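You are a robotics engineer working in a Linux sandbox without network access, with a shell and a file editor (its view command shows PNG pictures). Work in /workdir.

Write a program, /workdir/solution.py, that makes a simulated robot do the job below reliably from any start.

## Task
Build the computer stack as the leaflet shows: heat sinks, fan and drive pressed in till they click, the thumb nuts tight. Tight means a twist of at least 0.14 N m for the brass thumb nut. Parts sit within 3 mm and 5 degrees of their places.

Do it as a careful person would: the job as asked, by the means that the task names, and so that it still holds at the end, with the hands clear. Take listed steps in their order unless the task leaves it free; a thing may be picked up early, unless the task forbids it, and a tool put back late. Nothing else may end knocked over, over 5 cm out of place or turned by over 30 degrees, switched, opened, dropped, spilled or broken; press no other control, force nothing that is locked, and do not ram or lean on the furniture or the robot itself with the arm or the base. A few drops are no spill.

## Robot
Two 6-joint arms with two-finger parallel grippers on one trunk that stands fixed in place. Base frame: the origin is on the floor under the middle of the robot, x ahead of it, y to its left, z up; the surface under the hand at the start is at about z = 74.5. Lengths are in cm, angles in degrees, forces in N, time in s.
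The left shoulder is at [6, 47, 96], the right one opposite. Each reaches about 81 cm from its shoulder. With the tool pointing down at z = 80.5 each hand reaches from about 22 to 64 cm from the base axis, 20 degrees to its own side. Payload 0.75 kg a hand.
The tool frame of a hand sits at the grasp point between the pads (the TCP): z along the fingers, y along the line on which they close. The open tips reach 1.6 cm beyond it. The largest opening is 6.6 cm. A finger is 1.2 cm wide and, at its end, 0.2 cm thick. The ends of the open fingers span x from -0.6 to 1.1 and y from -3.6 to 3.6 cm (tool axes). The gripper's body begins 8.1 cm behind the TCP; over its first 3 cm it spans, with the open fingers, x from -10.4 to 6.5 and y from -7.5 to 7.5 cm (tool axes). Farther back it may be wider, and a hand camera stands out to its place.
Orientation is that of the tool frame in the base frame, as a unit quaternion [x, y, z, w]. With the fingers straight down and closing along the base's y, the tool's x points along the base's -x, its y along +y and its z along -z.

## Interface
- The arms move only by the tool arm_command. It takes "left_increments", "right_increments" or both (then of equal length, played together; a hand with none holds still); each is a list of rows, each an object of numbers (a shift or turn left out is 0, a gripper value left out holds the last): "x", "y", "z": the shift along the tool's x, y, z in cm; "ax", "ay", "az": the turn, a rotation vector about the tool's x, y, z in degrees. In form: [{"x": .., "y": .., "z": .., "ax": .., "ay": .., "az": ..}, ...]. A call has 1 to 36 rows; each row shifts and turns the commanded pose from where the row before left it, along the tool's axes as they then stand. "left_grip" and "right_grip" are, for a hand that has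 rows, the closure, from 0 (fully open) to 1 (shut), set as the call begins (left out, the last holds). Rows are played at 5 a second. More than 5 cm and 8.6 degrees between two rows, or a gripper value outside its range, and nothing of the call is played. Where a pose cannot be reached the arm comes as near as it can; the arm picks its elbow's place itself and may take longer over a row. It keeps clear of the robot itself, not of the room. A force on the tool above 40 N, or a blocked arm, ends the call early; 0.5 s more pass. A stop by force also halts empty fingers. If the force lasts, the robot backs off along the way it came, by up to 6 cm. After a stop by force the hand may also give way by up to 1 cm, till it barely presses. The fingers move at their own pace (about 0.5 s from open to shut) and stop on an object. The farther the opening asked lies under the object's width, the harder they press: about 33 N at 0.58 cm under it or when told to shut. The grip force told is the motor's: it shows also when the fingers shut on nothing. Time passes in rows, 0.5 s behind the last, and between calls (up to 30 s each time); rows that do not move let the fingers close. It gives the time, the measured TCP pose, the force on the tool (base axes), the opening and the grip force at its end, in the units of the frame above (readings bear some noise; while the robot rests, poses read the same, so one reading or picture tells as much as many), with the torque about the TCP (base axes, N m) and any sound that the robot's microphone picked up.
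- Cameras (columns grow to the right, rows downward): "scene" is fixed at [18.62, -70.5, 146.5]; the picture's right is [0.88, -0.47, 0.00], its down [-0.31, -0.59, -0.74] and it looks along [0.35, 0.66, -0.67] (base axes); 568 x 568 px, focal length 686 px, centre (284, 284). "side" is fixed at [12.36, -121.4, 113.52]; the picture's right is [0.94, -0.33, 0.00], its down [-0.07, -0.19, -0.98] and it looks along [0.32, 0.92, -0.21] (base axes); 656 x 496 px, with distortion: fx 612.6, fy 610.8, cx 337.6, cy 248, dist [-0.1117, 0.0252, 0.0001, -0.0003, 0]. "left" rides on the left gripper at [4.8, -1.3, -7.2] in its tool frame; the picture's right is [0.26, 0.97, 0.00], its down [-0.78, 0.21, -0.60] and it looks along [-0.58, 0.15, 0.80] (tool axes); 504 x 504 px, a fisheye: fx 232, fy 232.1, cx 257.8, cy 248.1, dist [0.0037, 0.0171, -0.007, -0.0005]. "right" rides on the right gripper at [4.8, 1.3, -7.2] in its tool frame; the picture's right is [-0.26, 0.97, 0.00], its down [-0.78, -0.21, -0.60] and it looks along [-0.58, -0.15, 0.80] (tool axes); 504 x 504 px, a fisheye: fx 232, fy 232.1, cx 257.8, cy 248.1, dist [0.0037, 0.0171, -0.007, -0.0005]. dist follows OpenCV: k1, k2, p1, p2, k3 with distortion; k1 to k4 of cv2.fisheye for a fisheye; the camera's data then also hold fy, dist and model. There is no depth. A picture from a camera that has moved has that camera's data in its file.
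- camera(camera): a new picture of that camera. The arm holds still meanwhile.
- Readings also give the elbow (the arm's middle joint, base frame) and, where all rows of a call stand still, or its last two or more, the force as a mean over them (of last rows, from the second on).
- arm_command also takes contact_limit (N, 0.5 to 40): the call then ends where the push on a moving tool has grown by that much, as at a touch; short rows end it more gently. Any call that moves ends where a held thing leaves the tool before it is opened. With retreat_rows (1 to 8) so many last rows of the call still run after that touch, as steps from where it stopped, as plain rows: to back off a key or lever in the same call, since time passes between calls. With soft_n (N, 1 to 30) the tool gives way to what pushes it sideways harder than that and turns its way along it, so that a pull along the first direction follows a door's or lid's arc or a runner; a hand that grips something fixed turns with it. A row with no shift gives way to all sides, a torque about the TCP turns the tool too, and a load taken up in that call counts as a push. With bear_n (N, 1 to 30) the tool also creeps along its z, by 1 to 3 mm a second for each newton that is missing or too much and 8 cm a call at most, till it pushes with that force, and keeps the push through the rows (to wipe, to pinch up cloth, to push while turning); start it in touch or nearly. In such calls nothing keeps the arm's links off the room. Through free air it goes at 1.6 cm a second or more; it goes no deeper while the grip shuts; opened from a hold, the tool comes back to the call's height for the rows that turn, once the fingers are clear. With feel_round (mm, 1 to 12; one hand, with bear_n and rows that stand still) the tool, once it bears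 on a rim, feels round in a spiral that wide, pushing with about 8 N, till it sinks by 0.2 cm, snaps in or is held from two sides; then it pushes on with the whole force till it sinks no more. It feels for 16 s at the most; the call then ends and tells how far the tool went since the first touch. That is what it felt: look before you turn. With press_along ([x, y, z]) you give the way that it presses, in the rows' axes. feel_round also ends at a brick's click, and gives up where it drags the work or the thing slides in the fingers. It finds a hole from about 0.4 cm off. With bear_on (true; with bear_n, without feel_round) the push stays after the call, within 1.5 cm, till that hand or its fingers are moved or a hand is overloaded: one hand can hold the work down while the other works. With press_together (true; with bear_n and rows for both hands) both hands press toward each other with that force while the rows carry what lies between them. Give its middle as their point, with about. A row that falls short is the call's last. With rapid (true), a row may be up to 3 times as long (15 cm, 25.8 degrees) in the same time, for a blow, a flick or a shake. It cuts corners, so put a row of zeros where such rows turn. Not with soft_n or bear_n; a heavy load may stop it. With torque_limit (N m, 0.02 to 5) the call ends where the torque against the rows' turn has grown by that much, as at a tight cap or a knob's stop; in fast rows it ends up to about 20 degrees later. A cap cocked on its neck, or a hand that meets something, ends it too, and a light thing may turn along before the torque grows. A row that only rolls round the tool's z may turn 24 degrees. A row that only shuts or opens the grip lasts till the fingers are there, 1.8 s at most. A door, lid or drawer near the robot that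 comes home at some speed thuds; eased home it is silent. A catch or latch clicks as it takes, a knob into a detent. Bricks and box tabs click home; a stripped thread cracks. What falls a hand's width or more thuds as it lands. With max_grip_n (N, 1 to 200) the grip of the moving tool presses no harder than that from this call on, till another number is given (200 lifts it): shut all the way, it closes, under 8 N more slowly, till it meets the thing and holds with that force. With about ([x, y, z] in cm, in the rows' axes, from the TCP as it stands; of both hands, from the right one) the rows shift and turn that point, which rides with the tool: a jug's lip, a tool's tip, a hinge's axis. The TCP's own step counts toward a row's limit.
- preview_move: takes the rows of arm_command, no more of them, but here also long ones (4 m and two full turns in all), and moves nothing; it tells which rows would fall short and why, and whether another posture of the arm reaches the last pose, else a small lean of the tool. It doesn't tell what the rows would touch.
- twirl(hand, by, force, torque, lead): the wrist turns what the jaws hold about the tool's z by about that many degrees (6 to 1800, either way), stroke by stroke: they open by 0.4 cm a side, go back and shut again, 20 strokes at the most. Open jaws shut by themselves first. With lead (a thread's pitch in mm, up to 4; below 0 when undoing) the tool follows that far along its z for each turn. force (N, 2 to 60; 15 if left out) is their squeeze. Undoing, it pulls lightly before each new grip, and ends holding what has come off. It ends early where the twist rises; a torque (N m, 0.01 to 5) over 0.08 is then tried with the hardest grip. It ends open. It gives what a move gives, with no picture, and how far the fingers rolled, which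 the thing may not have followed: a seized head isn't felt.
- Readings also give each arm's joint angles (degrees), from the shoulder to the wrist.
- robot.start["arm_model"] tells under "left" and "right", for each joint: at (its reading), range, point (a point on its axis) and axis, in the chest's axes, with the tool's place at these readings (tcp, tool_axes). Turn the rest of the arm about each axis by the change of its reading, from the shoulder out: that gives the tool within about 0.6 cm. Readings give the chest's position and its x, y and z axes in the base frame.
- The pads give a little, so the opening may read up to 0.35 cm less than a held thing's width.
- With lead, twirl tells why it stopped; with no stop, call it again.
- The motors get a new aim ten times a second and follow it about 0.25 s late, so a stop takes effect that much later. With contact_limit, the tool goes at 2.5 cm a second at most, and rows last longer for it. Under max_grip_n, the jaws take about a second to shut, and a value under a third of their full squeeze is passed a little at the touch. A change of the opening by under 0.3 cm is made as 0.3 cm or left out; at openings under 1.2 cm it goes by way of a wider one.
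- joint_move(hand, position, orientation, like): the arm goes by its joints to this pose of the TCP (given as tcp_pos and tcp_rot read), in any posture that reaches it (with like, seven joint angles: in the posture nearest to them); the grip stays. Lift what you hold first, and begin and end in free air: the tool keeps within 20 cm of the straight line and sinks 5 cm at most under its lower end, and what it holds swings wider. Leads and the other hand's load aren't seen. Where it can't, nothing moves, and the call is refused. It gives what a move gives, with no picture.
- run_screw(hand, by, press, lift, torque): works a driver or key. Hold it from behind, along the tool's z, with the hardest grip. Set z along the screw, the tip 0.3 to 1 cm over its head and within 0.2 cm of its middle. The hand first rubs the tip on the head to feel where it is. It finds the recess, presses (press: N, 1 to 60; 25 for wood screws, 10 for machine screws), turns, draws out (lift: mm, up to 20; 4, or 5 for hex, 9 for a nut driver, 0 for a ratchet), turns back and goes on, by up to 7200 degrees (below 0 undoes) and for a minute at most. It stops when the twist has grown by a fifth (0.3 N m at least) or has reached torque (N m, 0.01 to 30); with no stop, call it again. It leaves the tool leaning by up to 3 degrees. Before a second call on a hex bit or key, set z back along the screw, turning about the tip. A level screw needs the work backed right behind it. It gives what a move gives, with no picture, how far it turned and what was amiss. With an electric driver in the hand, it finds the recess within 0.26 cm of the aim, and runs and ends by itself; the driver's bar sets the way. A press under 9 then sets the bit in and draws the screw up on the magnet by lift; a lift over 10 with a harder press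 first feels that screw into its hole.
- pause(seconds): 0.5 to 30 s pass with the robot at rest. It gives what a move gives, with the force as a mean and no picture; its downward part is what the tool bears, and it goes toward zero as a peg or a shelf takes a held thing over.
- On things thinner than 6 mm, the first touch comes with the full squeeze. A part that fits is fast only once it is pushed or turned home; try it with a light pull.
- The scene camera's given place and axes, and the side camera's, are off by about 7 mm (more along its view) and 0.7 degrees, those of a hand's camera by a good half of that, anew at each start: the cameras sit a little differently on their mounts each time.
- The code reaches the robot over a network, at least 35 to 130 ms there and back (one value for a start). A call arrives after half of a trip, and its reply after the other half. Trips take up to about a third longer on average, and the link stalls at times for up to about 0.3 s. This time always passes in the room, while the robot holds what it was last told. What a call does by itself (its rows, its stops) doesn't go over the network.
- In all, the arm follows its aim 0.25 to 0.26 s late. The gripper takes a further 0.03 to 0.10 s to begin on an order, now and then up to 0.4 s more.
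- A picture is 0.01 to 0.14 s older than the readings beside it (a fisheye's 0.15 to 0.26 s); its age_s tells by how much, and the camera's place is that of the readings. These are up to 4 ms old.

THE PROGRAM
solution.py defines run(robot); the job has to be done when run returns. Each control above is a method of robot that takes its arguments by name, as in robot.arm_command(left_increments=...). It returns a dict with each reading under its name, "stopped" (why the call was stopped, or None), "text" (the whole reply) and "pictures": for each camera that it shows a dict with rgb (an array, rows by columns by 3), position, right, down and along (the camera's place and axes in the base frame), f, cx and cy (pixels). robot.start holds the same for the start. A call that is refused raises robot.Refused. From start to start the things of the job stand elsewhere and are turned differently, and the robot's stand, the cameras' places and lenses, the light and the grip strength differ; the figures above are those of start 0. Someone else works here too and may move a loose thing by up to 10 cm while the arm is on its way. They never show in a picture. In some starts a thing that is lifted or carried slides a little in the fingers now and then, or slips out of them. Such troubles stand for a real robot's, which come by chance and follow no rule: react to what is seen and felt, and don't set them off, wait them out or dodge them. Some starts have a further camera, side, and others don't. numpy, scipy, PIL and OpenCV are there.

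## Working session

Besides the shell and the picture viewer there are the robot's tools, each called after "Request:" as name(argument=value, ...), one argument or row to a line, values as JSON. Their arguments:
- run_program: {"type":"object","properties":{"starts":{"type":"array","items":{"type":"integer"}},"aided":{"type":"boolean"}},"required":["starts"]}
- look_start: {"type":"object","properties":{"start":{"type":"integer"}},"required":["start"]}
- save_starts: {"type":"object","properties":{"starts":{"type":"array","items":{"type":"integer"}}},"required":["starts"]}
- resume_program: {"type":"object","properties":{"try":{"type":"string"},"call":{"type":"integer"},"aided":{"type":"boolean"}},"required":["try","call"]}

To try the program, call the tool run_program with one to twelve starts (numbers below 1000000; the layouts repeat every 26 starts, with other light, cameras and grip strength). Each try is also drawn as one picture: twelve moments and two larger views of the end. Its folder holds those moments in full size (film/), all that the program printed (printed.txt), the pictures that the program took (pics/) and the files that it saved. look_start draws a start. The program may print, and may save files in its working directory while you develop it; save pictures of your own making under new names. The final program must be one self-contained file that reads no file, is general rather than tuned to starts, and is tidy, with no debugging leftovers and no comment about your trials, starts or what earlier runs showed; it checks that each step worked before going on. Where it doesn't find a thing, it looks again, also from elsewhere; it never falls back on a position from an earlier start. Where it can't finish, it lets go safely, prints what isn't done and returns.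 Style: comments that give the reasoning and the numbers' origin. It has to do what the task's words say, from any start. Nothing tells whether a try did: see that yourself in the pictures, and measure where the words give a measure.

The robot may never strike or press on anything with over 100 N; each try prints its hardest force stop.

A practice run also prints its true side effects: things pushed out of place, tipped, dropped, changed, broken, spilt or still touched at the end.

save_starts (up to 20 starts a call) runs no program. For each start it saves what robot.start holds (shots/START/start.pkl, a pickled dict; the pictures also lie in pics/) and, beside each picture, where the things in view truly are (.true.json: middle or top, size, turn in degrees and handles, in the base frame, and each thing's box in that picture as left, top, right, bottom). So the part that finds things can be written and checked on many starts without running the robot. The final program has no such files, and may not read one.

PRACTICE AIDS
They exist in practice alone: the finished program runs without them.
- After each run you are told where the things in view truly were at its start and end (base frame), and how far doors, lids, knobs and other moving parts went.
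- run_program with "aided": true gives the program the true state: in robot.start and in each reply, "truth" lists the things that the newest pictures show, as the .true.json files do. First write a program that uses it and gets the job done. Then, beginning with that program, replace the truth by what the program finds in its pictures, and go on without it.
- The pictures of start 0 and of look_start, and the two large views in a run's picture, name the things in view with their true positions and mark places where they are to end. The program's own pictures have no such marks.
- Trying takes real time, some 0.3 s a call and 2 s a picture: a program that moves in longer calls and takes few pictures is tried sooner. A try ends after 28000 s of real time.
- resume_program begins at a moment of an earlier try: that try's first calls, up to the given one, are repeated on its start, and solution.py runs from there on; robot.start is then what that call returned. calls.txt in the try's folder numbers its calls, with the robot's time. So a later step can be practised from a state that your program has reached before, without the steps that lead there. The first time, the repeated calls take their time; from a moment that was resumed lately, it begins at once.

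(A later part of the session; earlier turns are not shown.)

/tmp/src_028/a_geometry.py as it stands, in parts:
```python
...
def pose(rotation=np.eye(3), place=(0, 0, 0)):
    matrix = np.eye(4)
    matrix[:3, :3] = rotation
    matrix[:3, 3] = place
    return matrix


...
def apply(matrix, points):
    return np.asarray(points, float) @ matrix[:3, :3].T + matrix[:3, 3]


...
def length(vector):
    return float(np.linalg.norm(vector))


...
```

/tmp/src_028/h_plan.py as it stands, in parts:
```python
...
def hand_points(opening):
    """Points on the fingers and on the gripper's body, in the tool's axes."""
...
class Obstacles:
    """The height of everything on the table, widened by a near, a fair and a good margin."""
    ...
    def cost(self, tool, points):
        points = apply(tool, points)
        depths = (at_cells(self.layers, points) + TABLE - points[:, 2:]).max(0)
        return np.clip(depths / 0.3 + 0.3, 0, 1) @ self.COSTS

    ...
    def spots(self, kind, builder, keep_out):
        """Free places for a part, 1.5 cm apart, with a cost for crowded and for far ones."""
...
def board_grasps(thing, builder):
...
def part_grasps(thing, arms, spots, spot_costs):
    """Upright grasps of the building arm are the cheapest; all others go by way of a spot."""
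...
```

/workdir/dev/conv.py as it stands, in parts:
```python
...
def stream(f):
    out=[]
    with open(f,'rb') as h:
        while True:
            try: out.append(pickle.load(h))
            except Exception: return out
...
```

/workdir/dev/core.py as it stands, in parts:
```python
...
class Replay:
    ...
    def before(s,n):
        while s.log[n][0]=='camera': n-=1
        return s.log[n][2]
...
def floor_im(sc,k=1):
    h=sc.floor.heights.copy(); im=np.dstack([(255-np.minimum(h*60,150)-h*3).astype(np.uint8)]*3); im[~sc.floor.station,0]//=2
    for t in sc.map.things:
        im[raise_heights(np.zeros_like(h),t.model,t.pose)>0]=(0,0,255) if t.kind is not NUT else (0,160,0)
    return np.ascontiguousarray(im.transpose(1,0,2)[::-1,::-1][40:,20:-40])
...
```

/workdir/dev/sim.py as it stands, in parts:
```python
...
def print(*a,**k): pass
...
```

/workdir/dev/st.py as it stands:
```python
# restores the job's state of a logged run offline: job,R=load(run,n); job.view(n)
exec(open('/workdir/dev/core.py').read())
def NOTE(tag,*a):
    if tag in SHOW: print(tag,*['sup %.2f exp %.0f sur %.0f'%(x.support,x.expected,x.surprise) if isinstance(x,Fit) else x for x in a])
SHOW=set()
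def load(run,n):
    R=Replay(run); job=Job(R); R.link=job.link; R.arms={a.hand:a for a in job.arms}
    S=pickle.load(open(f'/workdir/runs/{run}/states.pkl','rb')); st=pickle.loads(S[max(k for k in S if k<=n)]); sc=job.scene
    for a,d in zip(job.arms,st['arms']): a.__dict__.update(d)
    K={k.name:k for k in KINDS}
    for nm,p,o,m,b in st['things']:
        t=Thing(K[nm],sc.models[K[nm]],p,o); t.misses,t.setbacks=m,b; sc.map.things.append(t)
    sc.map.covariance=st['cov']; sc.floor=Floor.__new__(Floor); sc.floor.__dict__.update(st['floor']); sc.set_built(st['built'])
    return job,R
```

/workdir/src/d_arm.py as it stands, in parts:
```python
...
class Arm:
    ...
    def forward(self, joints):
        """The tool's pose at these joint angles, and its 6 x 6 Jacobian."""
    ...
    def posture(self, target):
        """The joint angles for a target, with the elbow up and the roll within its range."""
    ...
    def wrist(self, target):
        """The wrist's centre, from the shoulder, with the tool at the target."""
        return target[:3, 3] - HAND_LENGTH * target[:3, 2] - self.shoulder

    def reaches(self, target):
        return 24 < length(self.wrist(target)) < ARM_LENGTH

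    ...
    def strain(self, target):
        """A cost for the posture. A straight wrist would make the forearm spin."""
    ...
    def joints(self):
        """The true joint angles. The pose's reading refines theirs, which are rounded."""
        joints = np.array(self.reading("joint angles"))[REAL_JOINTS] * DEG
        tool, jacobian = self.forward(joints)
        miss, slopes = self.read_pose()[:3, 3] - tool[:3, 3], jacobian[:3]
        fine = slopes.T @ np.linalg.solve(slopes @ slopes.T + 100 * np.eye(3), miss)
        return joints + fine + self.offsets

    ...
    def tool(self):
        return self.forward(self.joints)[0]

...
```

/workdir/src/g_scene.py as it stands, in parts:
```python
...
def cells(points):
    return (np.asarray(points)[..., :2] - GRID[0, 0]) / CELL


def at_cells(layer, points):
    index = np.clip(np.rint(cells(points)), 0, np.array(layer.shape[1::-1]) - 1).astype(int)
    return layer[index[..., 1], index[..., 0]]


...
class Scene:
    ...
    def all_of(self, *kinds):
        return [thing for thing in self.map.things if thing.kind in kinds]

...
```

View /workdir/v/a.png

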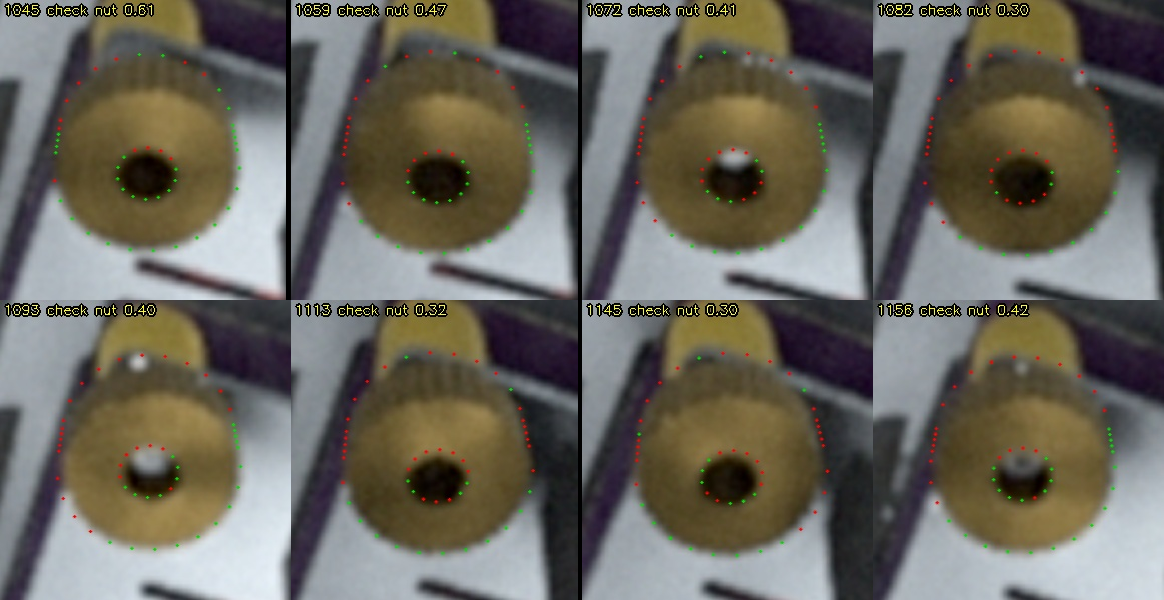

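```bash
cd /workdir && python - <<'E'
exec(open('dev/st.py').read())
def why(opts,ob):
    for o in opts:
        a=o.arm; j=a.posture(o.tool)/DEG
        print(a.hand,'z',o.tool[:3,2],'x',o.tool[:3,0],'reach %.0f'%length(a.wrist(o.tool)),'obst %.1f'%ob.cost(o.tool,hand_points(o.opening)),'strain %.1f'%a.strain(o.tool),j.round())
job,R=load('029_start54',475); sc=job.scene; job.link.readings=R.before(474)
t=[t for t in sc.all_of(SHORT_SPACER)][0]; print(t.middle,t.pose[:3,2],[ (x.kind.name,x.middle) for x in sc.map.things])
ob=Obstacles(sc,(t,)); why(part_grasps(t,job.arms,*ob.spots(t.kind,job.arms[0],NOWHERE)),ob)
job,R=load('029_start63',60); sc=job.scene; job.link.readings=R.before(50)
t=sc.all_of(MAIN)[0]; print(t.middle,t.pose[:3,:3].T); ob=Obstacles(sc,(t,))
o=[o for o in board_grasps(t,job.arms[0]) if o.arm.reaches(o.tool) and o.arm.strain(o.tool)<99]
sc.floor.heights[:,:18]=1.5; ob2=Obstacles(sc,(t,))
for x in sorted(o,key=lambda x:x.cost+ob2.cost(x.tool,hand_points(x.opening)))[:12]:
    P=apply(x.tool,hand_points(x.opening)); Q=P[P[:,0]<20.5]
    print(x.tool[:3,3],x.tool[:3,2],x.tool[:3,0],'%.1f %.1f'%(x.cost,ob2.cost(x.tool,hand_points(x.opening))),Q[Q[:,2].argmin()] if len(Q) else None)
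E
```

```text
[35.25  7.53 75.2 ] [ 0.98  0.21 -0.  ] [('thumb nut', array([39.3 ,  2.09, 75.1 ])), ('thumb nut', array([47.19,  5.07, 75.11])), ('top panel', array([61.35, 39.74, 75.99])), ('thumb nut', array([63.12, -1.69, 75.09])), ('frame', array([50.74, 22.26, 78.29])), ('thumb nut', array([ 67.22, -12.16,  75.09])), ('short spacer', array([35.25,  7.53, 75.2 ]))]
left z [-0.56 -0.12 -0.82] x [-0.8  -0.17  0.57] reach 56 obst 45.5 strain 0.4 [42. 59. 58. 28. 86. 46.]
left z [-0.49 -0.1  -0.87] x [-0.85 -0.18  0.5 ] reach 55 obst 45.5 strain 0.3 [43. 56. 62. 25. 81. 47.]
left z [ 0.8   0.17 -0.57] x [-0.56 -0.12 -0.82] reach 46 obst 45.5 strain 1.0 [ 74.  48.  94. -69.  61. 135.]
left z [ 0.85  0.18 -0.5 ] x [-0.49 -0.1  -0.87] reach 46 obst 45.5 strain 1.0 [ 75.  51.  93. -73.  65. 139.]
left z [ 0.56  0.12 -0.82] x [0.8  0.17 0.57] reach 46 obst 45.5 strain 0.6 [ 68.  42.  94. -49.  49. -65.]
left z [ 0.49  0.1  -0.87] x [0.85 0.18 0.5 ] reach 46 obst 45.5 strain 0.6 [ 66.  41.  93. -42.  47. -72.]
left z [-0.8  -0.17 -0.57] x [ 0.56  0.12 -0.82] reach 59 obst 45.5 strain inf [  38.   74.   37.   41.  106. -132.]
left z [-0.85 -0.18 -0.5 ] x [ 0.49  0.1  -0.87] reach 60 obst 45.5 strain inf [  37.   80.   28.   45.  112. -129.]
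right z [-0.56 -0.12 -0.82] x [-0.8  -0.17  0.57] reach 71 obst 45.5 strain inf [ 54.  73.  28.  19. 105.  40.]
right z [-0.49 -0.1  -0.87] x [-0.85 -0.18  0.5 ] reach 70 obst 45.5 strain inf [ 55.  72.  28.  17. 102.  41.]
right z [ 0.8   0.17 -0.57] x [-0.56 -0.12 -0.82] reach 53 obst 45.5 strain 0.9 [ 76.  59.  69. -72.  51. 114.]
right z [ 0.85  0.18 -0.5 ] x [-0.49 -0.1  -0.87] reach 53 obst 45.5 strain 0.9 [ 77.  61.  70. -79.  53. 120.]
right z [ 0.56  0.12 -0.82] x [0.8  0.17 0.57] reach 55 obst 45.5 strain 0.7 [ 72.  57.  62. -41.  49. -96.]
right z [ 0.49  0.1  -0.87] x [0.85 0.18 0.5 ] reach 55 obst 45.5 strain 0.6 [  70.   58.   59.  -33.   52. -103.]
right z [-0.8  -0.17 -0.57] x [ 0.56  0.12 -0.82] reach 75 obst 45.5 strain inf [  52.   76.   28.   25.  118. -144.]
right z [-0.85 -0.18 -0.5 ] x [ 0.49  0.1  -0.87] reach 76 obst 45.5 strain inf [  51.   77.   28.   26.  121. -145.]
[25.27 12.03 76.83] [[ 0.72 -0.69  0.01]
 [ 0.59  0.62  0.51]
 [-0.36 -0.37  0.86]]
[23.06 10.42 77.24] [ 0.36  0.37 -0.86] [-0.72  0.69 -0.01] 1.5 1.5 [20.1   9.29 76.64]
[22.54 10.91 77.23] [ 0.36  0.37 -0.86] [ 0.72 -0.69  0.01] 1.5 1.5 [20.32  9.81 76.25]
[23.22 10.32 77.18] [ 0.25  0.46 -0.85] [-0.77  0.63  0.11] 2.6 1.5 [20.3   9.02 76.74]
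[22.66 10.77 77.26] [ 0.25  0.46 -0.85] [ 0.77 -0.63 -0.11] 2.6 1.5 [20.45  9.58 76.38]
[22.91 10.54 77.27] [ 0.46  0.27 -0.85] [-0.67  0.73 -0.13] 2.6 1.5 [20.44  9.8  76.13]
[22.43 11.06 77.18] [ 0.46  0.27 -0.85] [ 0.67 -0.73  0.13] 2.6 1.5 [20.22 10.03 76.09]
[23.   10.63 77.34] [ 0.4   0.21 -0.89] [-0.67  0.73 -0.13] 4.2 0.1 [20.45  9.85 76.4 ]
[22.62 11.   77.3 ] [ 0.31  0.31 -0.9 ] [ 0.72 -0.69  0.01] 3.2 1.3 [20.35  9.84 76.53]
[23.15 10.51 77.31] [ 0.31  0.31 -0.9 ] [-0.72  0.69 -0.01] 3.2 1.3 [20.16  9.35 76.96]
[22.71 11.1  77.36] [ 0.25  0.25 -0.93] [ 0.72 -0.69  0.01] 4.8 0.3 [20.4  9.9 76.8]
[23.24 10.6  77.36] [ 0.25  0.25 -0.93] [-0.72  0.69 -0.01] 4.8 0.3 [20.23  9.43 77.27]
[23.38 10.23 77.1 ] [ 0.14  0.54 -0.83] [-0.8   0.56  0.23] 3.7 1.5 [20.46  8.04 77.16]
```

```bash
cd /workdir && python - <<'E'
exec(open('dev/st.py').read())
from dev.conv import stream
for run,n in (('027_start46',182),('027_start49',924)):
    job,R=load(run,n); A={a.hand:a for a in job.arms}
    for e in stream(f'runs/{run}/joints.pkl'):
        if e[0]==n:
            for j in (e[2],e[3]):
                T=A[e[1]].forward(j-A[e[1]].offsets)[0]; P=apply(T,hand_points(2)); Q=P[P[:,2]<84.3]
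                print(run,T[:3,3],T[:3,2],T[:3,0],Q[Q[:,0].argmin()],apply(T,(6.5,0,-8.1)))
job,R=load('029_start54',475); sc=job.scene
t=sc.all_of(SHORT_SPACER)[0]; print(t.on_table); c=np.rint(cells(t.middle)).astype(int)
for row in sc.floor.heights[c[1]-12:c[1]+13:1,c[0]-16:c[0]+17]: print(''.join('#' if v else '.' for v in row))
o=next(part_grasps(t,job.arms,None,None)); P=apply(o.tool,hand_points(o.opening)); print(P[P[:,2].argmin()])
E
```

```text
027_start46 [27.97  3.59 76.14] [ 0.68  0.05 -0.73] [-0.73 -0.06 -0.68] [11.76  9.78 83.45] [17.73  2.74 77.67]
027_start46 [28.16  3.94 81.43] [ 0.68  0.06 -0.73] [-0.73 -0.06 -0.68] [17.31 10.58 82.95] [17.92  3.1  82.91]
027_start49 [25.1  -4.48 77.85] [ 0.02 -0.55 -0.83] [ 0.    0.83 -0.55] [17.42  7.53 84.11] [24.98  5.42 80.98]
027_start49 [24.95 -4.9  78.19] [ 0.01 -0.58 -0.82] [ 0.    0.82 -0.58] [17.34  7.29 84.19] [24.88  5.08 81.06]
True
.................................
.................................
.................................
.................................
.................................
.................................
.................................
.................................
.................................
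.................................
.................................
.................................
.................................
.................................
.................................
.................................
.................................
.................................
.................................
.................................
.................................
.................................
.................................
.................................
.................................
[35.2   8.85 74.77]
```

```bash
cd /workdir && python - <<'E'
exec(open('dev/st.py').read())
job,R=load('029_start54',475); sc=job.scene
t=sc.all_of(SHORT_SPACER)[0]; ob=Obstacles(sc,(t,))
for o in list(part_grasps(t,job.arms,None,None))[:8]:
    H=hand_points(o.opening); P=apply(o.tool,H); d=at_cells(ob.layers,P)[:,0]+TABLE-P[:,2]; k=d.argmax(); print(H[k],P[k],d[k])
im=floor_im(sc); cv2.imwrite('v/a.png',cv2.resize(im,None,fx=2,fy=2,interpolation=0))
E
```

```text
[-10.4   7.5  -8.1] [47.61 17.83 76.85] 4.715369524828873
[-10.4   7.5  -8.1] [47.43 17.79 78.1 ] 3.467140548205961
[  6.5   3.  -12. ] [20.5   7.46 77.84] 6.4581202277936285
[  6.5   3.  -12. ] [20.33  7.42 76.55] 7.749505246923945
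[-10.4  -7.5  -8.1] [19.78 11.91 76.85] 7.4452508114499665
[-10.4  -7.5  -8.1] [19.96 11.95 78.1 ] 6.197021834827055
[  6.5  -7.5 -12. ] [47.83 17.87 77.84] 3.7282389411725347
[  6.5  -7.5 -12. ] [48.   17.91 76.55] 4.49550744418957
```

View /workdir/v/a.png

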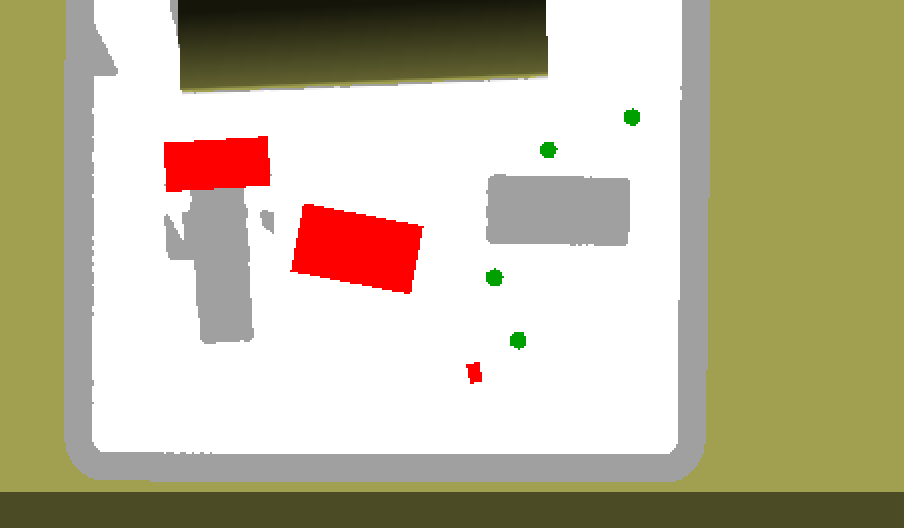

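```bash
cd /workdir && n=$(grep -n "trouble" runs/029_start64/notes.txt | head -1 | cut -d: -f1); tail -n +$((n-25)) runs/029_start64/notes.txt | grep -vE " move |track (thumb|short|top)|new " | cut -c1-120 | head -64; echo; for r in 62 67 69; do grep -B6 "frame isn't" runs/029_start$r/notes.txt | grep -E "track frame|trouble|nudged" | head -4; done
```

```text
388 t638 track frame sup 0.59 exp 774 sur 8 True
388 t638 check drive sup 0.85 exp 56 sur 1 [ 0.11 -0.06 -0.09][0.3 0.  0.1]
392 t645 call arm_command None heard: snap
392 t645 gap press [ 0.04 -0.17 -0.04] 6 [2.2, -3.1, 16.2]
393 t647 step 10
395 t650 track frame sup 0.58 exp 689 sur 9 True
395 t650 grasp left short spacer [52.83 16.97 75.6 ] 0.00 0.47
399 t657 closed 1.24 1.40 [-0.03 -0.01  0.08][-0.  -0.1 -0.1] True
401 t658 load short spacer sup 0.70 exp 30 sur 2 [-0.05  0.02 -0.  ][ 0.4 -0.8  0. ] [0.22 0.   2.84]
401 t658 seat short spacer 2.07
404 t668 track frame sup 0.71 exp 691 sur 20 False
404 t668 trouble the frame isn't where it was
406 t672 track frame sup 0.72 exp 460 sur 3 True
408 t675 load short spacer sup 0.66 exp 29 sur 0 [0.   0.   0.02][ 0.  -0.4 -0. ] [0.2  0.   2.86]
408 t675 track frame sup 0.62 exp 194 sur 5 True
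408 t675 rest left short spacer [38.5 23.5 74.5] 0.03
416 t686 track frame sup 0.65 exp 381 sur 7 True
416 t686 grasp left short spacer [38.54 23.43 75.6 ] 0.00 0.03
420 t692 closed 1.24 1.40 [-0.01  0.05  0.04][-0.2  0.  -0.2] True
422 t693 load short spacer sup 0.62 exp 30 sur 1 [-0.02  0.02  0.01][ 0.1 -0.7  0. ] [0.34 0.01 2.81]
422 t693 seat short spacer 1.67
424 t696 track frame sup 0.71 exp 689 sur 21 False
424 t696 trouble the frame isn't where it was
426 t700 track frame sup 0.73 exp 454 sur 2 True
428 t703 load short spacer sup 0.63 exp 29 sur 0 [-0.01  0.01  0.02][ 0.1 -0.1  0. ] [0.32 0.02 2.83]
428 t703 track frame sup 0.62 exp 189 sur 3 True
428 t703 rest left short spacer [38.5 23.5 74.5] 0.03
436 t713 track frame sup 0.66 exp 376 sur 7 True
436 t713 grasp left short spacer [38.42 23.53 75.6 ] 0.00 0.04
440 t719 closed 1.24 1.40 [-0.01 -0.05 -0.02][-0.3 -0.1 -0.1] True
442 t721 load short spacer sup 0.64 exp 30 sur 1 [-0.04  0.02  0.  ][ 0.3 -0.6  0. ] [0.3  0.01 2.88]
442 t721 seat short spacer 1.67
444 t724 track frame sup 0.72 exp 690 sur 21 False
444 t724 trouble the frame isn't where it was
446 t727 track frame sup 0.73 exp 457 sur 4 True
448 t730 load short spacer sup 0.67 exp 30 sur 0 [-0.    0.01  0.01][ 0.1 -0.1  0. ] [0.29 0.01 2.89]
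448 t730 track frame sup 0.62 exp 181 sur 3 True
448 t730 rest left short spacer [38.5 23.5 74.5] 0.03
456 t741 track frame sup 0.66 exp 384 sur 7 True
456 t741 grasp left short spacer [38.49 23.46 75.6 ] 0.00 0.04
460 t747 closed 1.24 1.40 [-0.01  0.01  0.01][ 0.1 -0.   0.1] True
462 t748 load short spacer sup 0.64 exp 30 sur 1 [0.02 0.01 0.01][ 0.2 -0.9  0. ] [0.39 0.   2.96]
462 t748 seat short spacer 1.68
464 t751 track frame sup 0.72 exp 692 sur 21 False
464 t751 trouble the frame isn't where it was
466 t755 track frame sup 0.73 exp 449 sur 3 True
468 t758 load short spacer sup 0.68 exp 29 sur 0 [-0.    0.01  0.02][ 0.1 -0.3  0. ] [0.37 0.   2.99]
468 t758 track frame sup 0.63 exp 194 sur 4 True
468 t758 rest left short spacer [38.5 23.5 74.5] 0.04
476 t768 track frame sup 0.66 exp 387 sur 6 True
476 t768 grasp left short spacer [38.52 23.48 75.6 ] 0.00 0.04
480 t774 closed 1.24 1.40 [-0.   -0.04  0.08][ 0.2 -0.2  0.5] True
482 t775 load short spacer sup 0.64 exp 30 sur 0 [-0.01  0.02  0.01][ 0.2 -0.4 -0. ] [0.45 0.01 2.8 ]
482 t775 seat short spacer 1.68
484 t778 track frame sup 0.71 exp 679 sur 20 False
484 t778 trouble the frame isn't where it was
486 t782 track frame sup 0.72 exp 453 sur 2 True
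488 t785 load short spacer sup 0.68 exp 30 sur 0 [-0.01  0.01  0.02][ 0.1 -0.1  0. ] [0.44 0.01 2.82]
488 t785 track frame sup 0.61 exp 184 sur 4 True
488 t785 rest left short spacer [38.5 23.5 74.5] 0.03
496 t795 track frame sup 0.67 exp 378 sur 6 True
496 t795 grasp left short spacer [38.51 23.52 75.6 ] 0.00 0.04
500 t801 closed 1.24 1.40 [-0.15  0.03  0.03][ 0.1 -0.4 -0.3] True
502 t802 load short spacer sup 0.66 exp 26 sur 1 [-0.2   0.03  0.06][ 0.1 -0.8  0. ] [0.26 0.03 2.73]

329 t565 track frame sup 0.69 exp 799 sur 25 False
331 t570 track frame sup 0.67 exp 854 sur 17 False
331 t570 trouble the frame isn't where it was
377 t611 track frame sup 0.69 exp 668 sur 21 False
377 t611 trouble the frame isn't where it was
515 t845 track frame sup 0.76 exp 639 sur 26 False
515 t845 trouble the frame isn't where it was
801 t1297 track frame sup 0.50 exp 411 sur 20 False
803 t1306 track frame sup 0.70 exp 390 sur 31 False
```

```bash
cd /workdir && n=$(grep -n "step 1$" runs/029_start60/notes.txt | head -1 | cut -d: -f1); tail -n +$n runs/029_start60/notes.txt | grep -vE " move |track (thumb|short|top|long|fan|dri|add|small)|new " | cut -c1-130 | head -50; echo; grep -B75 "doesn't go" runs/029_start69/notes.txt | grep -E "gap|load|track frame|closed" | cut -c1-120 | head -24
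```

```text
298 t650 step 1
298 t650 prepare (array([1.51, 6.84, 0.  ]), np.float64(192.00092135800003)) [] False 7.96
300 t662 track frame sup 0.83 exp 693 sur 4 True
309 t677 track frame sup 0.83 exp 687 sur 4 True
309 t677 track large heat sink sup 0.67 exp 84 sur 1 True
309 t677 pulled [0.47 5.4  0.01] [-0.23 -0.69  0.  ][-0.  -0.  -6.6]
309 t677 prepare (array([-3.36, -6.14,  0.  ]), np.float64(209.90437636195546)) [] False 5.94
311 t685 track frame sup 0.75 exp 685 sur 4 True
320 t700 track frame sup 0.81 exp 688 sur 2 True
320 t700 track large heat sink sup 0.77 exp 84 sur 0 True
320 t700 pulled [-2.39 -4.45  0.03] [-0.13  0.07  0.  ][-0.  -0.  -1.3]
320 t700 prepare (array([2.48, 6.55, 0.  ]), np.float64(189.7081213261264)) [] False 7.67
322 t709 track frame sup 0.79 exp 664 sur 2 True
331 t723 track frame sup 0.79 exp 684 sur 6 True
331 t723 track large heat sink sup 0.65 exp 84 sur 0 True
331 t723 pulled [ 1.51  4.87 -0.  ] [0.22 0.58 0.  ][-0.   0.   6.1]
331 t723 prepare (array([-4.92, -4.98,  0.  ]), np.float64(213.49191514282785)) [] False 8.27
333 t733 track frame sup 0.70 exp 665 sur 10 True
342 t749 track frame sup 0.81 exp 676 sur 1 True
342 t749 track large heat sink sup 0.73 exp 84 sur 1 True
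342 t749 pulled [-3.61 -3.95  0.02] [0.08 0.23 0.  ][-0. -0. -4.]
342 t749 prepare (array([3.36, 6.14, 0.  ]), np.float64(193.69304951876586)) [] False 8.77
344 t760 track frame sup 0.79 exp 634 sur 7 True
353 t775 track frame sup 0.82 exp 674 sur 8 True
353 t775 track large heat sink sup 0.66 exp 84 sur 0 True
353 t775 pulled [ 2.29  4.69 -0.01] [-0.17  1.33 -0.  ][ -0.   -0.  -13.6]
353 t775 prepare (array([1.93, 6.73, 0.  ]), np.float64(208.61782956883306)) [] False 7.17
355 t790 track frame sup 0.85 exp 605 sur 1 True
355 t790 track large heat sink sup 0.81 exp 55 sur 1 True
364 t809 track frame sup 0.78 exp 689 sur 3 True
364 t809 pulled [ 0.49  4.93 -0.02] [-0.08 -0.44 -0.  ][-0.  -0.   1.9]
364 t809 prepare (array([-2.95, -6.35,  0.  ]), np.float64(281.98601102962294)) [] False 7.19
366 t821 track frame sup 0.78 exp 396 sur 1 True
366 t821 track large heat sink sup 0.80 exp 84 sur 0 True
375 t836 track frame sup 0.80 exp 687 sur 1 True
375 t836 track large heat sink sup 0.65 exp 84 sur 1 True
375 t836 pulled [-1.98 -5.19  0.03] [-0.04 -0.09  0.  ][-0.  -0.   1.5]
375 t836 prepare (array([-4.2, -5.6,  0. ]), np.float64(204.23889928121068)) ['large heat sink'] False 5.73
377 t849 track frame sup 0.62 exp 398 sur 3 True
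377 t849 track large heat sink sup 0.82 exp 84 sur 8 True
377 t849 grasp left large heat sink [36.96 -0.   75.3 ] 0.00 0.28
381 t854 closed 2.47 2.60 [-0.24  0.05  0.02][-0.2 -0.7  0. ] True
383 t856 load large heat sink sup 0.82 exp 49 sur 1 [-0.26  0.05 -0.03][0.9 0.8 0.1] [0.13 0.02 2.25]
385 t859 load large heat sink sup 0.77 exp 49 sur 0 [ 0.02 -0.01 -0.02][-0.2 -0.3  0.5] [0.14 0.02 2.23]
385 t859 rest left large heat sink [29.5 19.  74.5] 1.30
391 t868 prepare (array([-10.66,   7.44,   0.  ]), np.float64(76.31193913156287)) ['drive', 'thumb nut', 'drive', 'thumb nut'] Fal
393 t879 track frame sup 0.63 exp 439 sur 4 True
393 t879 grasp left drive [40.9  13.97 75.09] 0.00 0.10
397 t884 closed 2.09 2.20 [ 0.03 -0.03  0.05][-0.   0.1  0.1] True
399 t886 load drive sup 0.72 exp 60 sur 3 [-0.03  0.01  0.06][-0.7 -0.7  0.3] [0.36 0.04 2.36]

352 t618 load fan sup 0.81 exp 77 sur 1 [-0.02  0.02 -0.06][ 0.2 -0.1  0.1] [0.29 0.01 1.76]
354 t623 track frame sup 0.65 exp 413 sur 5 True
354 t623 load fan sup 0.79 exp 78 sur 0 [-0.   -0.   -0.01][0.1 0.  0. ] [0.29 0.01 1.75]
357 t626 track frame sup 0.67 exp 313 sur 3 True
357 t626 load fan sup 0.80 exp 78 sur 0 [-0. -0. -0.][0. 0. 0.] [0.29 0.   1.75]
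360 t631 gap fan 0.21 0.17
362 t632 track frame sup 0.64 exp 314 sur 1 True
362 t632 load fan sup 0.68 exp 78 sur 0 [ 0.  0. -0.][ 0.1 -0.1  0.1] [ 0.29 -0.    1.74]
368 t639 gap fan 0.22 0.17
370 t640 track frame sup 0.63 exp 318 sur 2 True
370 t640 load fan sup 0.80 exp 78 sur 0 [-0.  0.  0.][ 0.  -0.1  0. ] [ 0.29 -0.    1.75]
373 t644 gap fan 0.21 0.17
375 t645 track frame sup 0.63 exp 314 sur 2 True
375 t645 load fan sup 0.69 exp 77 sur 1 [ 0.02 -0.01 -0.06][ 0.6 -0.5  0.1] [ 0.3  -0.03  1.69]
381 t652 gap fan 0.38 0.17
383 t654 track frame sup 0.80 exp 309 sur 2 True
383 t654 load fan sup 0.80 exp 78 sur 1 [-0.02  0.    0.05][-0.4  0.6  0. ] [ 0.29 -0.01  1.74]
389 t661 gap fan 0.23 0.17
391 t662 track frame sup 0.70 exp 308 sur 5 True
391 t662 load fan sup 0.65 exp 78 sur 0 [ 0.    0.   -0.01][-0.3  0.1 -0.2] [0.3  0.   1.73]
397 t669 gap fan 0.34 0.17
399 t670 track frame sup 0.80 exp 324 sur 1 True
399 t670 load fan sup 0.63 exp 78 sur 0 [-0.   -0.    0.01][0.  0.1 0.1] [ 0.3  -0.    1.74]
402 t674 gap fan 0.37 0.17
```

```bash
cd /workdir && grep -E "prepare|pulled|trouble| step [0-3]$" runs/029_start60/notes.txt | sed -E 's/np.float64//; s/array//' | cut -c1-150 | head -30; python - <<'E'
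exec(open('dev/st.py').read())
job,R=load('029_start60',40); sc=job.scene
im=floor_im(sc); cv2.imwrite('v/a.png',cv2.resize(im,None,fx=2,fy=2,interpolation=0))
E
```

```text
32 t49 step 0
32 t49 prepare (([-5.87,  3.82,  0.  ]), (199.74764531615006)) ['long spacer', 'long spacer'] False 12.06
49 t106 prepare (([-5.87,  3.82,  0.  ]), (193.86847135072696)) ['long spacer'] False 12.07
65 t137 prepare (([-5.87,  3.82,  0.  ]), (188.21410862267487)) [] False 12.11
76 t163 pulled [-6.1   3.72 -0.02] [-0.02 -0.22  0.  ][-0.  -0.   1.7]
76 t163 prepare (([-3.23, -6.21,  0.  ]), (238.20611385900605)) ['main board', 'small heat sink', 'small heat sink'] False 6.45
92 t199 prepare (([-3.23, -6.21,  0.  ]), (223.67279121271227)) ['small heat sink', 'small heat sink'] False 6.48
109 t236 prepare (([-3.22, -6.22,  0.  ]), (214.73870085923735)) [] False 6.46
121 t271 pulled [-3.47 -4.85  0.05] [ 0.18 -0.6   0.  ][-0.   0.   4.1]
121 t271 prepare (([3.33, 6.16, 0.  ]), (184.97321741762545)) [] False 7.53
132 t297 pulled [ 2.54  4.66 -0.02] [-0.12 -0.48  0.  ][-0.  -0.  -4.1]
132 t297 prepare (([-3.24, -6.2 ,  0.  ]), (214.69175525497423)) [] False 6.09
143 t322 pulled [-2.88 -4.76  0.03] [ 0.12 -0.36  0.  ][-0. -0.  3.]
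143 t322 prepare (([4.15, 5.64, 0.  ]), (189.97703929466678)) [] False 7.68
154 t347 pulled [ 2.44  3.9  -0.03] [-0.05 -0.29  0.  ][ 0.  -0.   3.1]
154 t347 prepare (([-3.31, -6.17,  0.  ]), (211.0558613296476)) [] False 6.48
165 t372 pulled [-2.82 -4.25  0.  ] [ 0.26 -0.27  0.  ][-0.   0.   2.2]
165 t372 prepare (([1.56, 6.82, 0.  ]), (194.11083175409996)) [] False 7.85
176 t394 pulled [ 0.88  5.91 -0.01] [-0.1  -0.05  0.  ][-0.  -0.  -1.5]
176 t394 prepare (([-3.34, -6.15,  0.  ]), (217.21603913435297)) [] False 6.92
187 t421 pulled [-3.75 -4.3   0.03] [ 0.21 -0.46  0.  ][0. 0. 4.]
187 t421 prepare (([2.55, 6.52, 0.  ]), (186.3252414304729)) [] False 7.62
198 t445 pulled [ 2.06  5.68 -0.03] [-0.27 -0.58  0.  ][-0.  -0.  -6.4]
198 t445 prepare (([-3.3 , -6.17,  0.  ]), (210.51112679241496)) [] False 5.70
209 t471 pulled [-2.11 -3.96  0.01] [0.09 0.15 0.  ][-0.  -0.  -3.4]
209 t471 prepare (([2.39, 6.58, 0.  ]), (186.10291267401612)) [] False 7.20
220 t496 pulled [ 2.07  5.55 -0.05] [-0.29 -0.05  0.  ][-0.  -0.  -1.2]
220 t496 prepare (([-3.98, -5.76,  0.  ]), (208.17691019522047)) [] False 6.66
231 t521 pulled [-3.7  -4.74  0.04] [ 0.32 -0.65  0.  ][-0.   0.   6.2]
231 t521 prepare (([2.4 , 6.58, 0.  ]), (186.2221029714184)) [] False 7.61
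```

View /workdir/v/a.png

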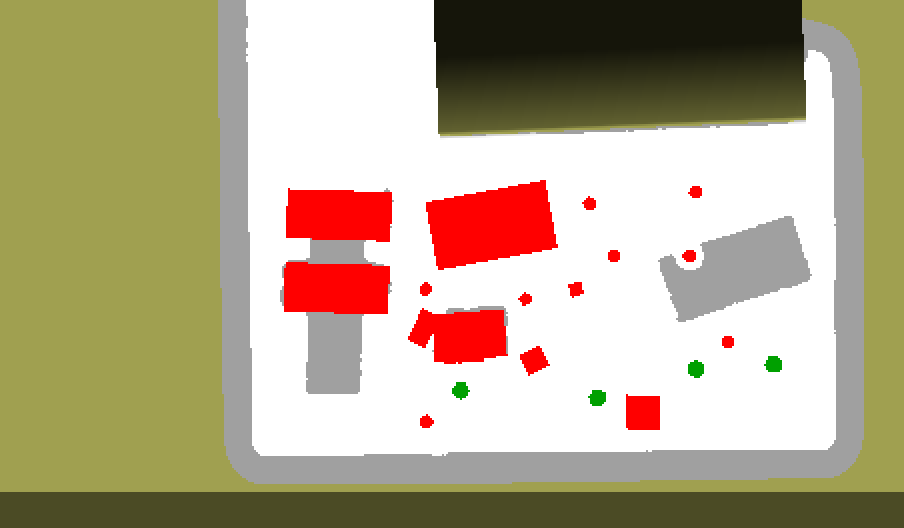

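```bash
cd /workdir && wc -l src/* && cat src/doc.txt && cat src/a_geometry.py
```

```text
   102 src/a_geometry.py
   383 src/b_picture.py
   194 src/c_models.py
   252 src/d_arm.py
     7 src/doc.txt
   154 src/e_map.py
   234 src/f_finder.py
   275 src/g_scene.py
   333 src/h_plan.py
   276 src/i_hands.py
   357 src/j_job.py
  2567 total
"""Builds the computer stack as the leaflet shows it.

The hand cameras map the table. Edge models of the parts, fitted to the pictures,
give the parts' poses and at the same time the errors of the arms. The left arm
pulls the frame within its reach and builds; parts that lie too far off are first
set down nearer. Each part is measured in the fingers before it goes in.
"""
from itertools import product

import cv2
import numpy as np
from scipy import ndimage
from scipy.linalg import block_diag
from scipy.spatial.transform import Rotation

# ---------------------------------------------------------------------------
# Poses: 4 x 4 matrices, lengths in cm
# ---------------------------------------------------------------------------

DEG = np.pi / 180
UP = np.array([0.0, 0.0, 1.0])


def turn(vector):
    """The rotation matrix of a rotation vector in radians."""
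    return cv2.Rodrigues(np.asarray(vector, float))[0]


def turn_vector(rotation):
    return Rotation.from_matrix(rotation).as_rotvec()


def about_z(degrees):
    return turn([0, 0, degrees * DEG])


def pose(rotation=np.eye(3), place=(0, 0, 0)):
    matrix = np.eye(4)
    matrix[:3, :3] = rotation
    matrix[:3, 3] = place
    return matrix


def shift(x=0.0, y=0.0, z=0.0):
    return pose(place=(x, y, z))


def inverse(matrix):
    return pose(matrix[:3, :3].T, -matrix[:3, :3].T @ matrix[:3, 3])


def squared_up(matrix):
    """The same pose with the rounding errors taken out of its rotation."""
    return pose(Rotation.from_matrix(matrix[:3, :3]).as_matrix(), matrix[:3, 3])


def apply(matrix, points):
    return np.asarray(points, float) @ matrix[:3, :3].T + matrix[:3, 3]


def from_twist(twist):
    """A pose from three shifts and a rotation vector."""
    return pose(turn(twist[3:]), twist[:3])


def to_twist(matrix):
    return np.r_[matrix[:3, 3], turn_vector(matrix[:3, :3])]


def spread(shifts, turns):
    """A twist's covariance from deviations in cm and degrees (each one number or three)."""
    return np.diag(np.r_[np.broadcast_to(shifts, 3), np.broadcast_to(turns, 3) * DEG] ** 2)


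def in_own_axes(doubt, where):
    """A covariance given in the base's axes, in those of a pose."""
    both = block_diag(where[:3, :3], where[:3, :3])
    return both.T @ doubt @ both


def unit(vectors):
    vectors = np.asarray(vectors, float)
    return vectors / (np.linalg.norm(vectors, axis=-1, keepdims=True) + 1e-12)


def length(vector):
    return float(np.linalg.norm(vector))


def wrap(degrees, period=360):
    return (degrees + period / 2) % period - period / 2


def heading(vector):
    return float(np.arctan2(vector[1], vector[0]) / DEG)


def angle_between(a, b):
    return float(np.arccos(np.clip(unit(a) @ unit(b), -1, 1)) / DEG)


def turn_between(a, b):
    """The angle in degrees by which two poses are turned against each other."""
    return length(turn_vector(a[:3, :3].T @ b[:3, :3])) / DEG


def swing(a, b):
    """The shortest rotation that takes direction a to direction b."""
    return turn(unit(np.cross(a, b)) * angle_between(a, b) * DEG)
```

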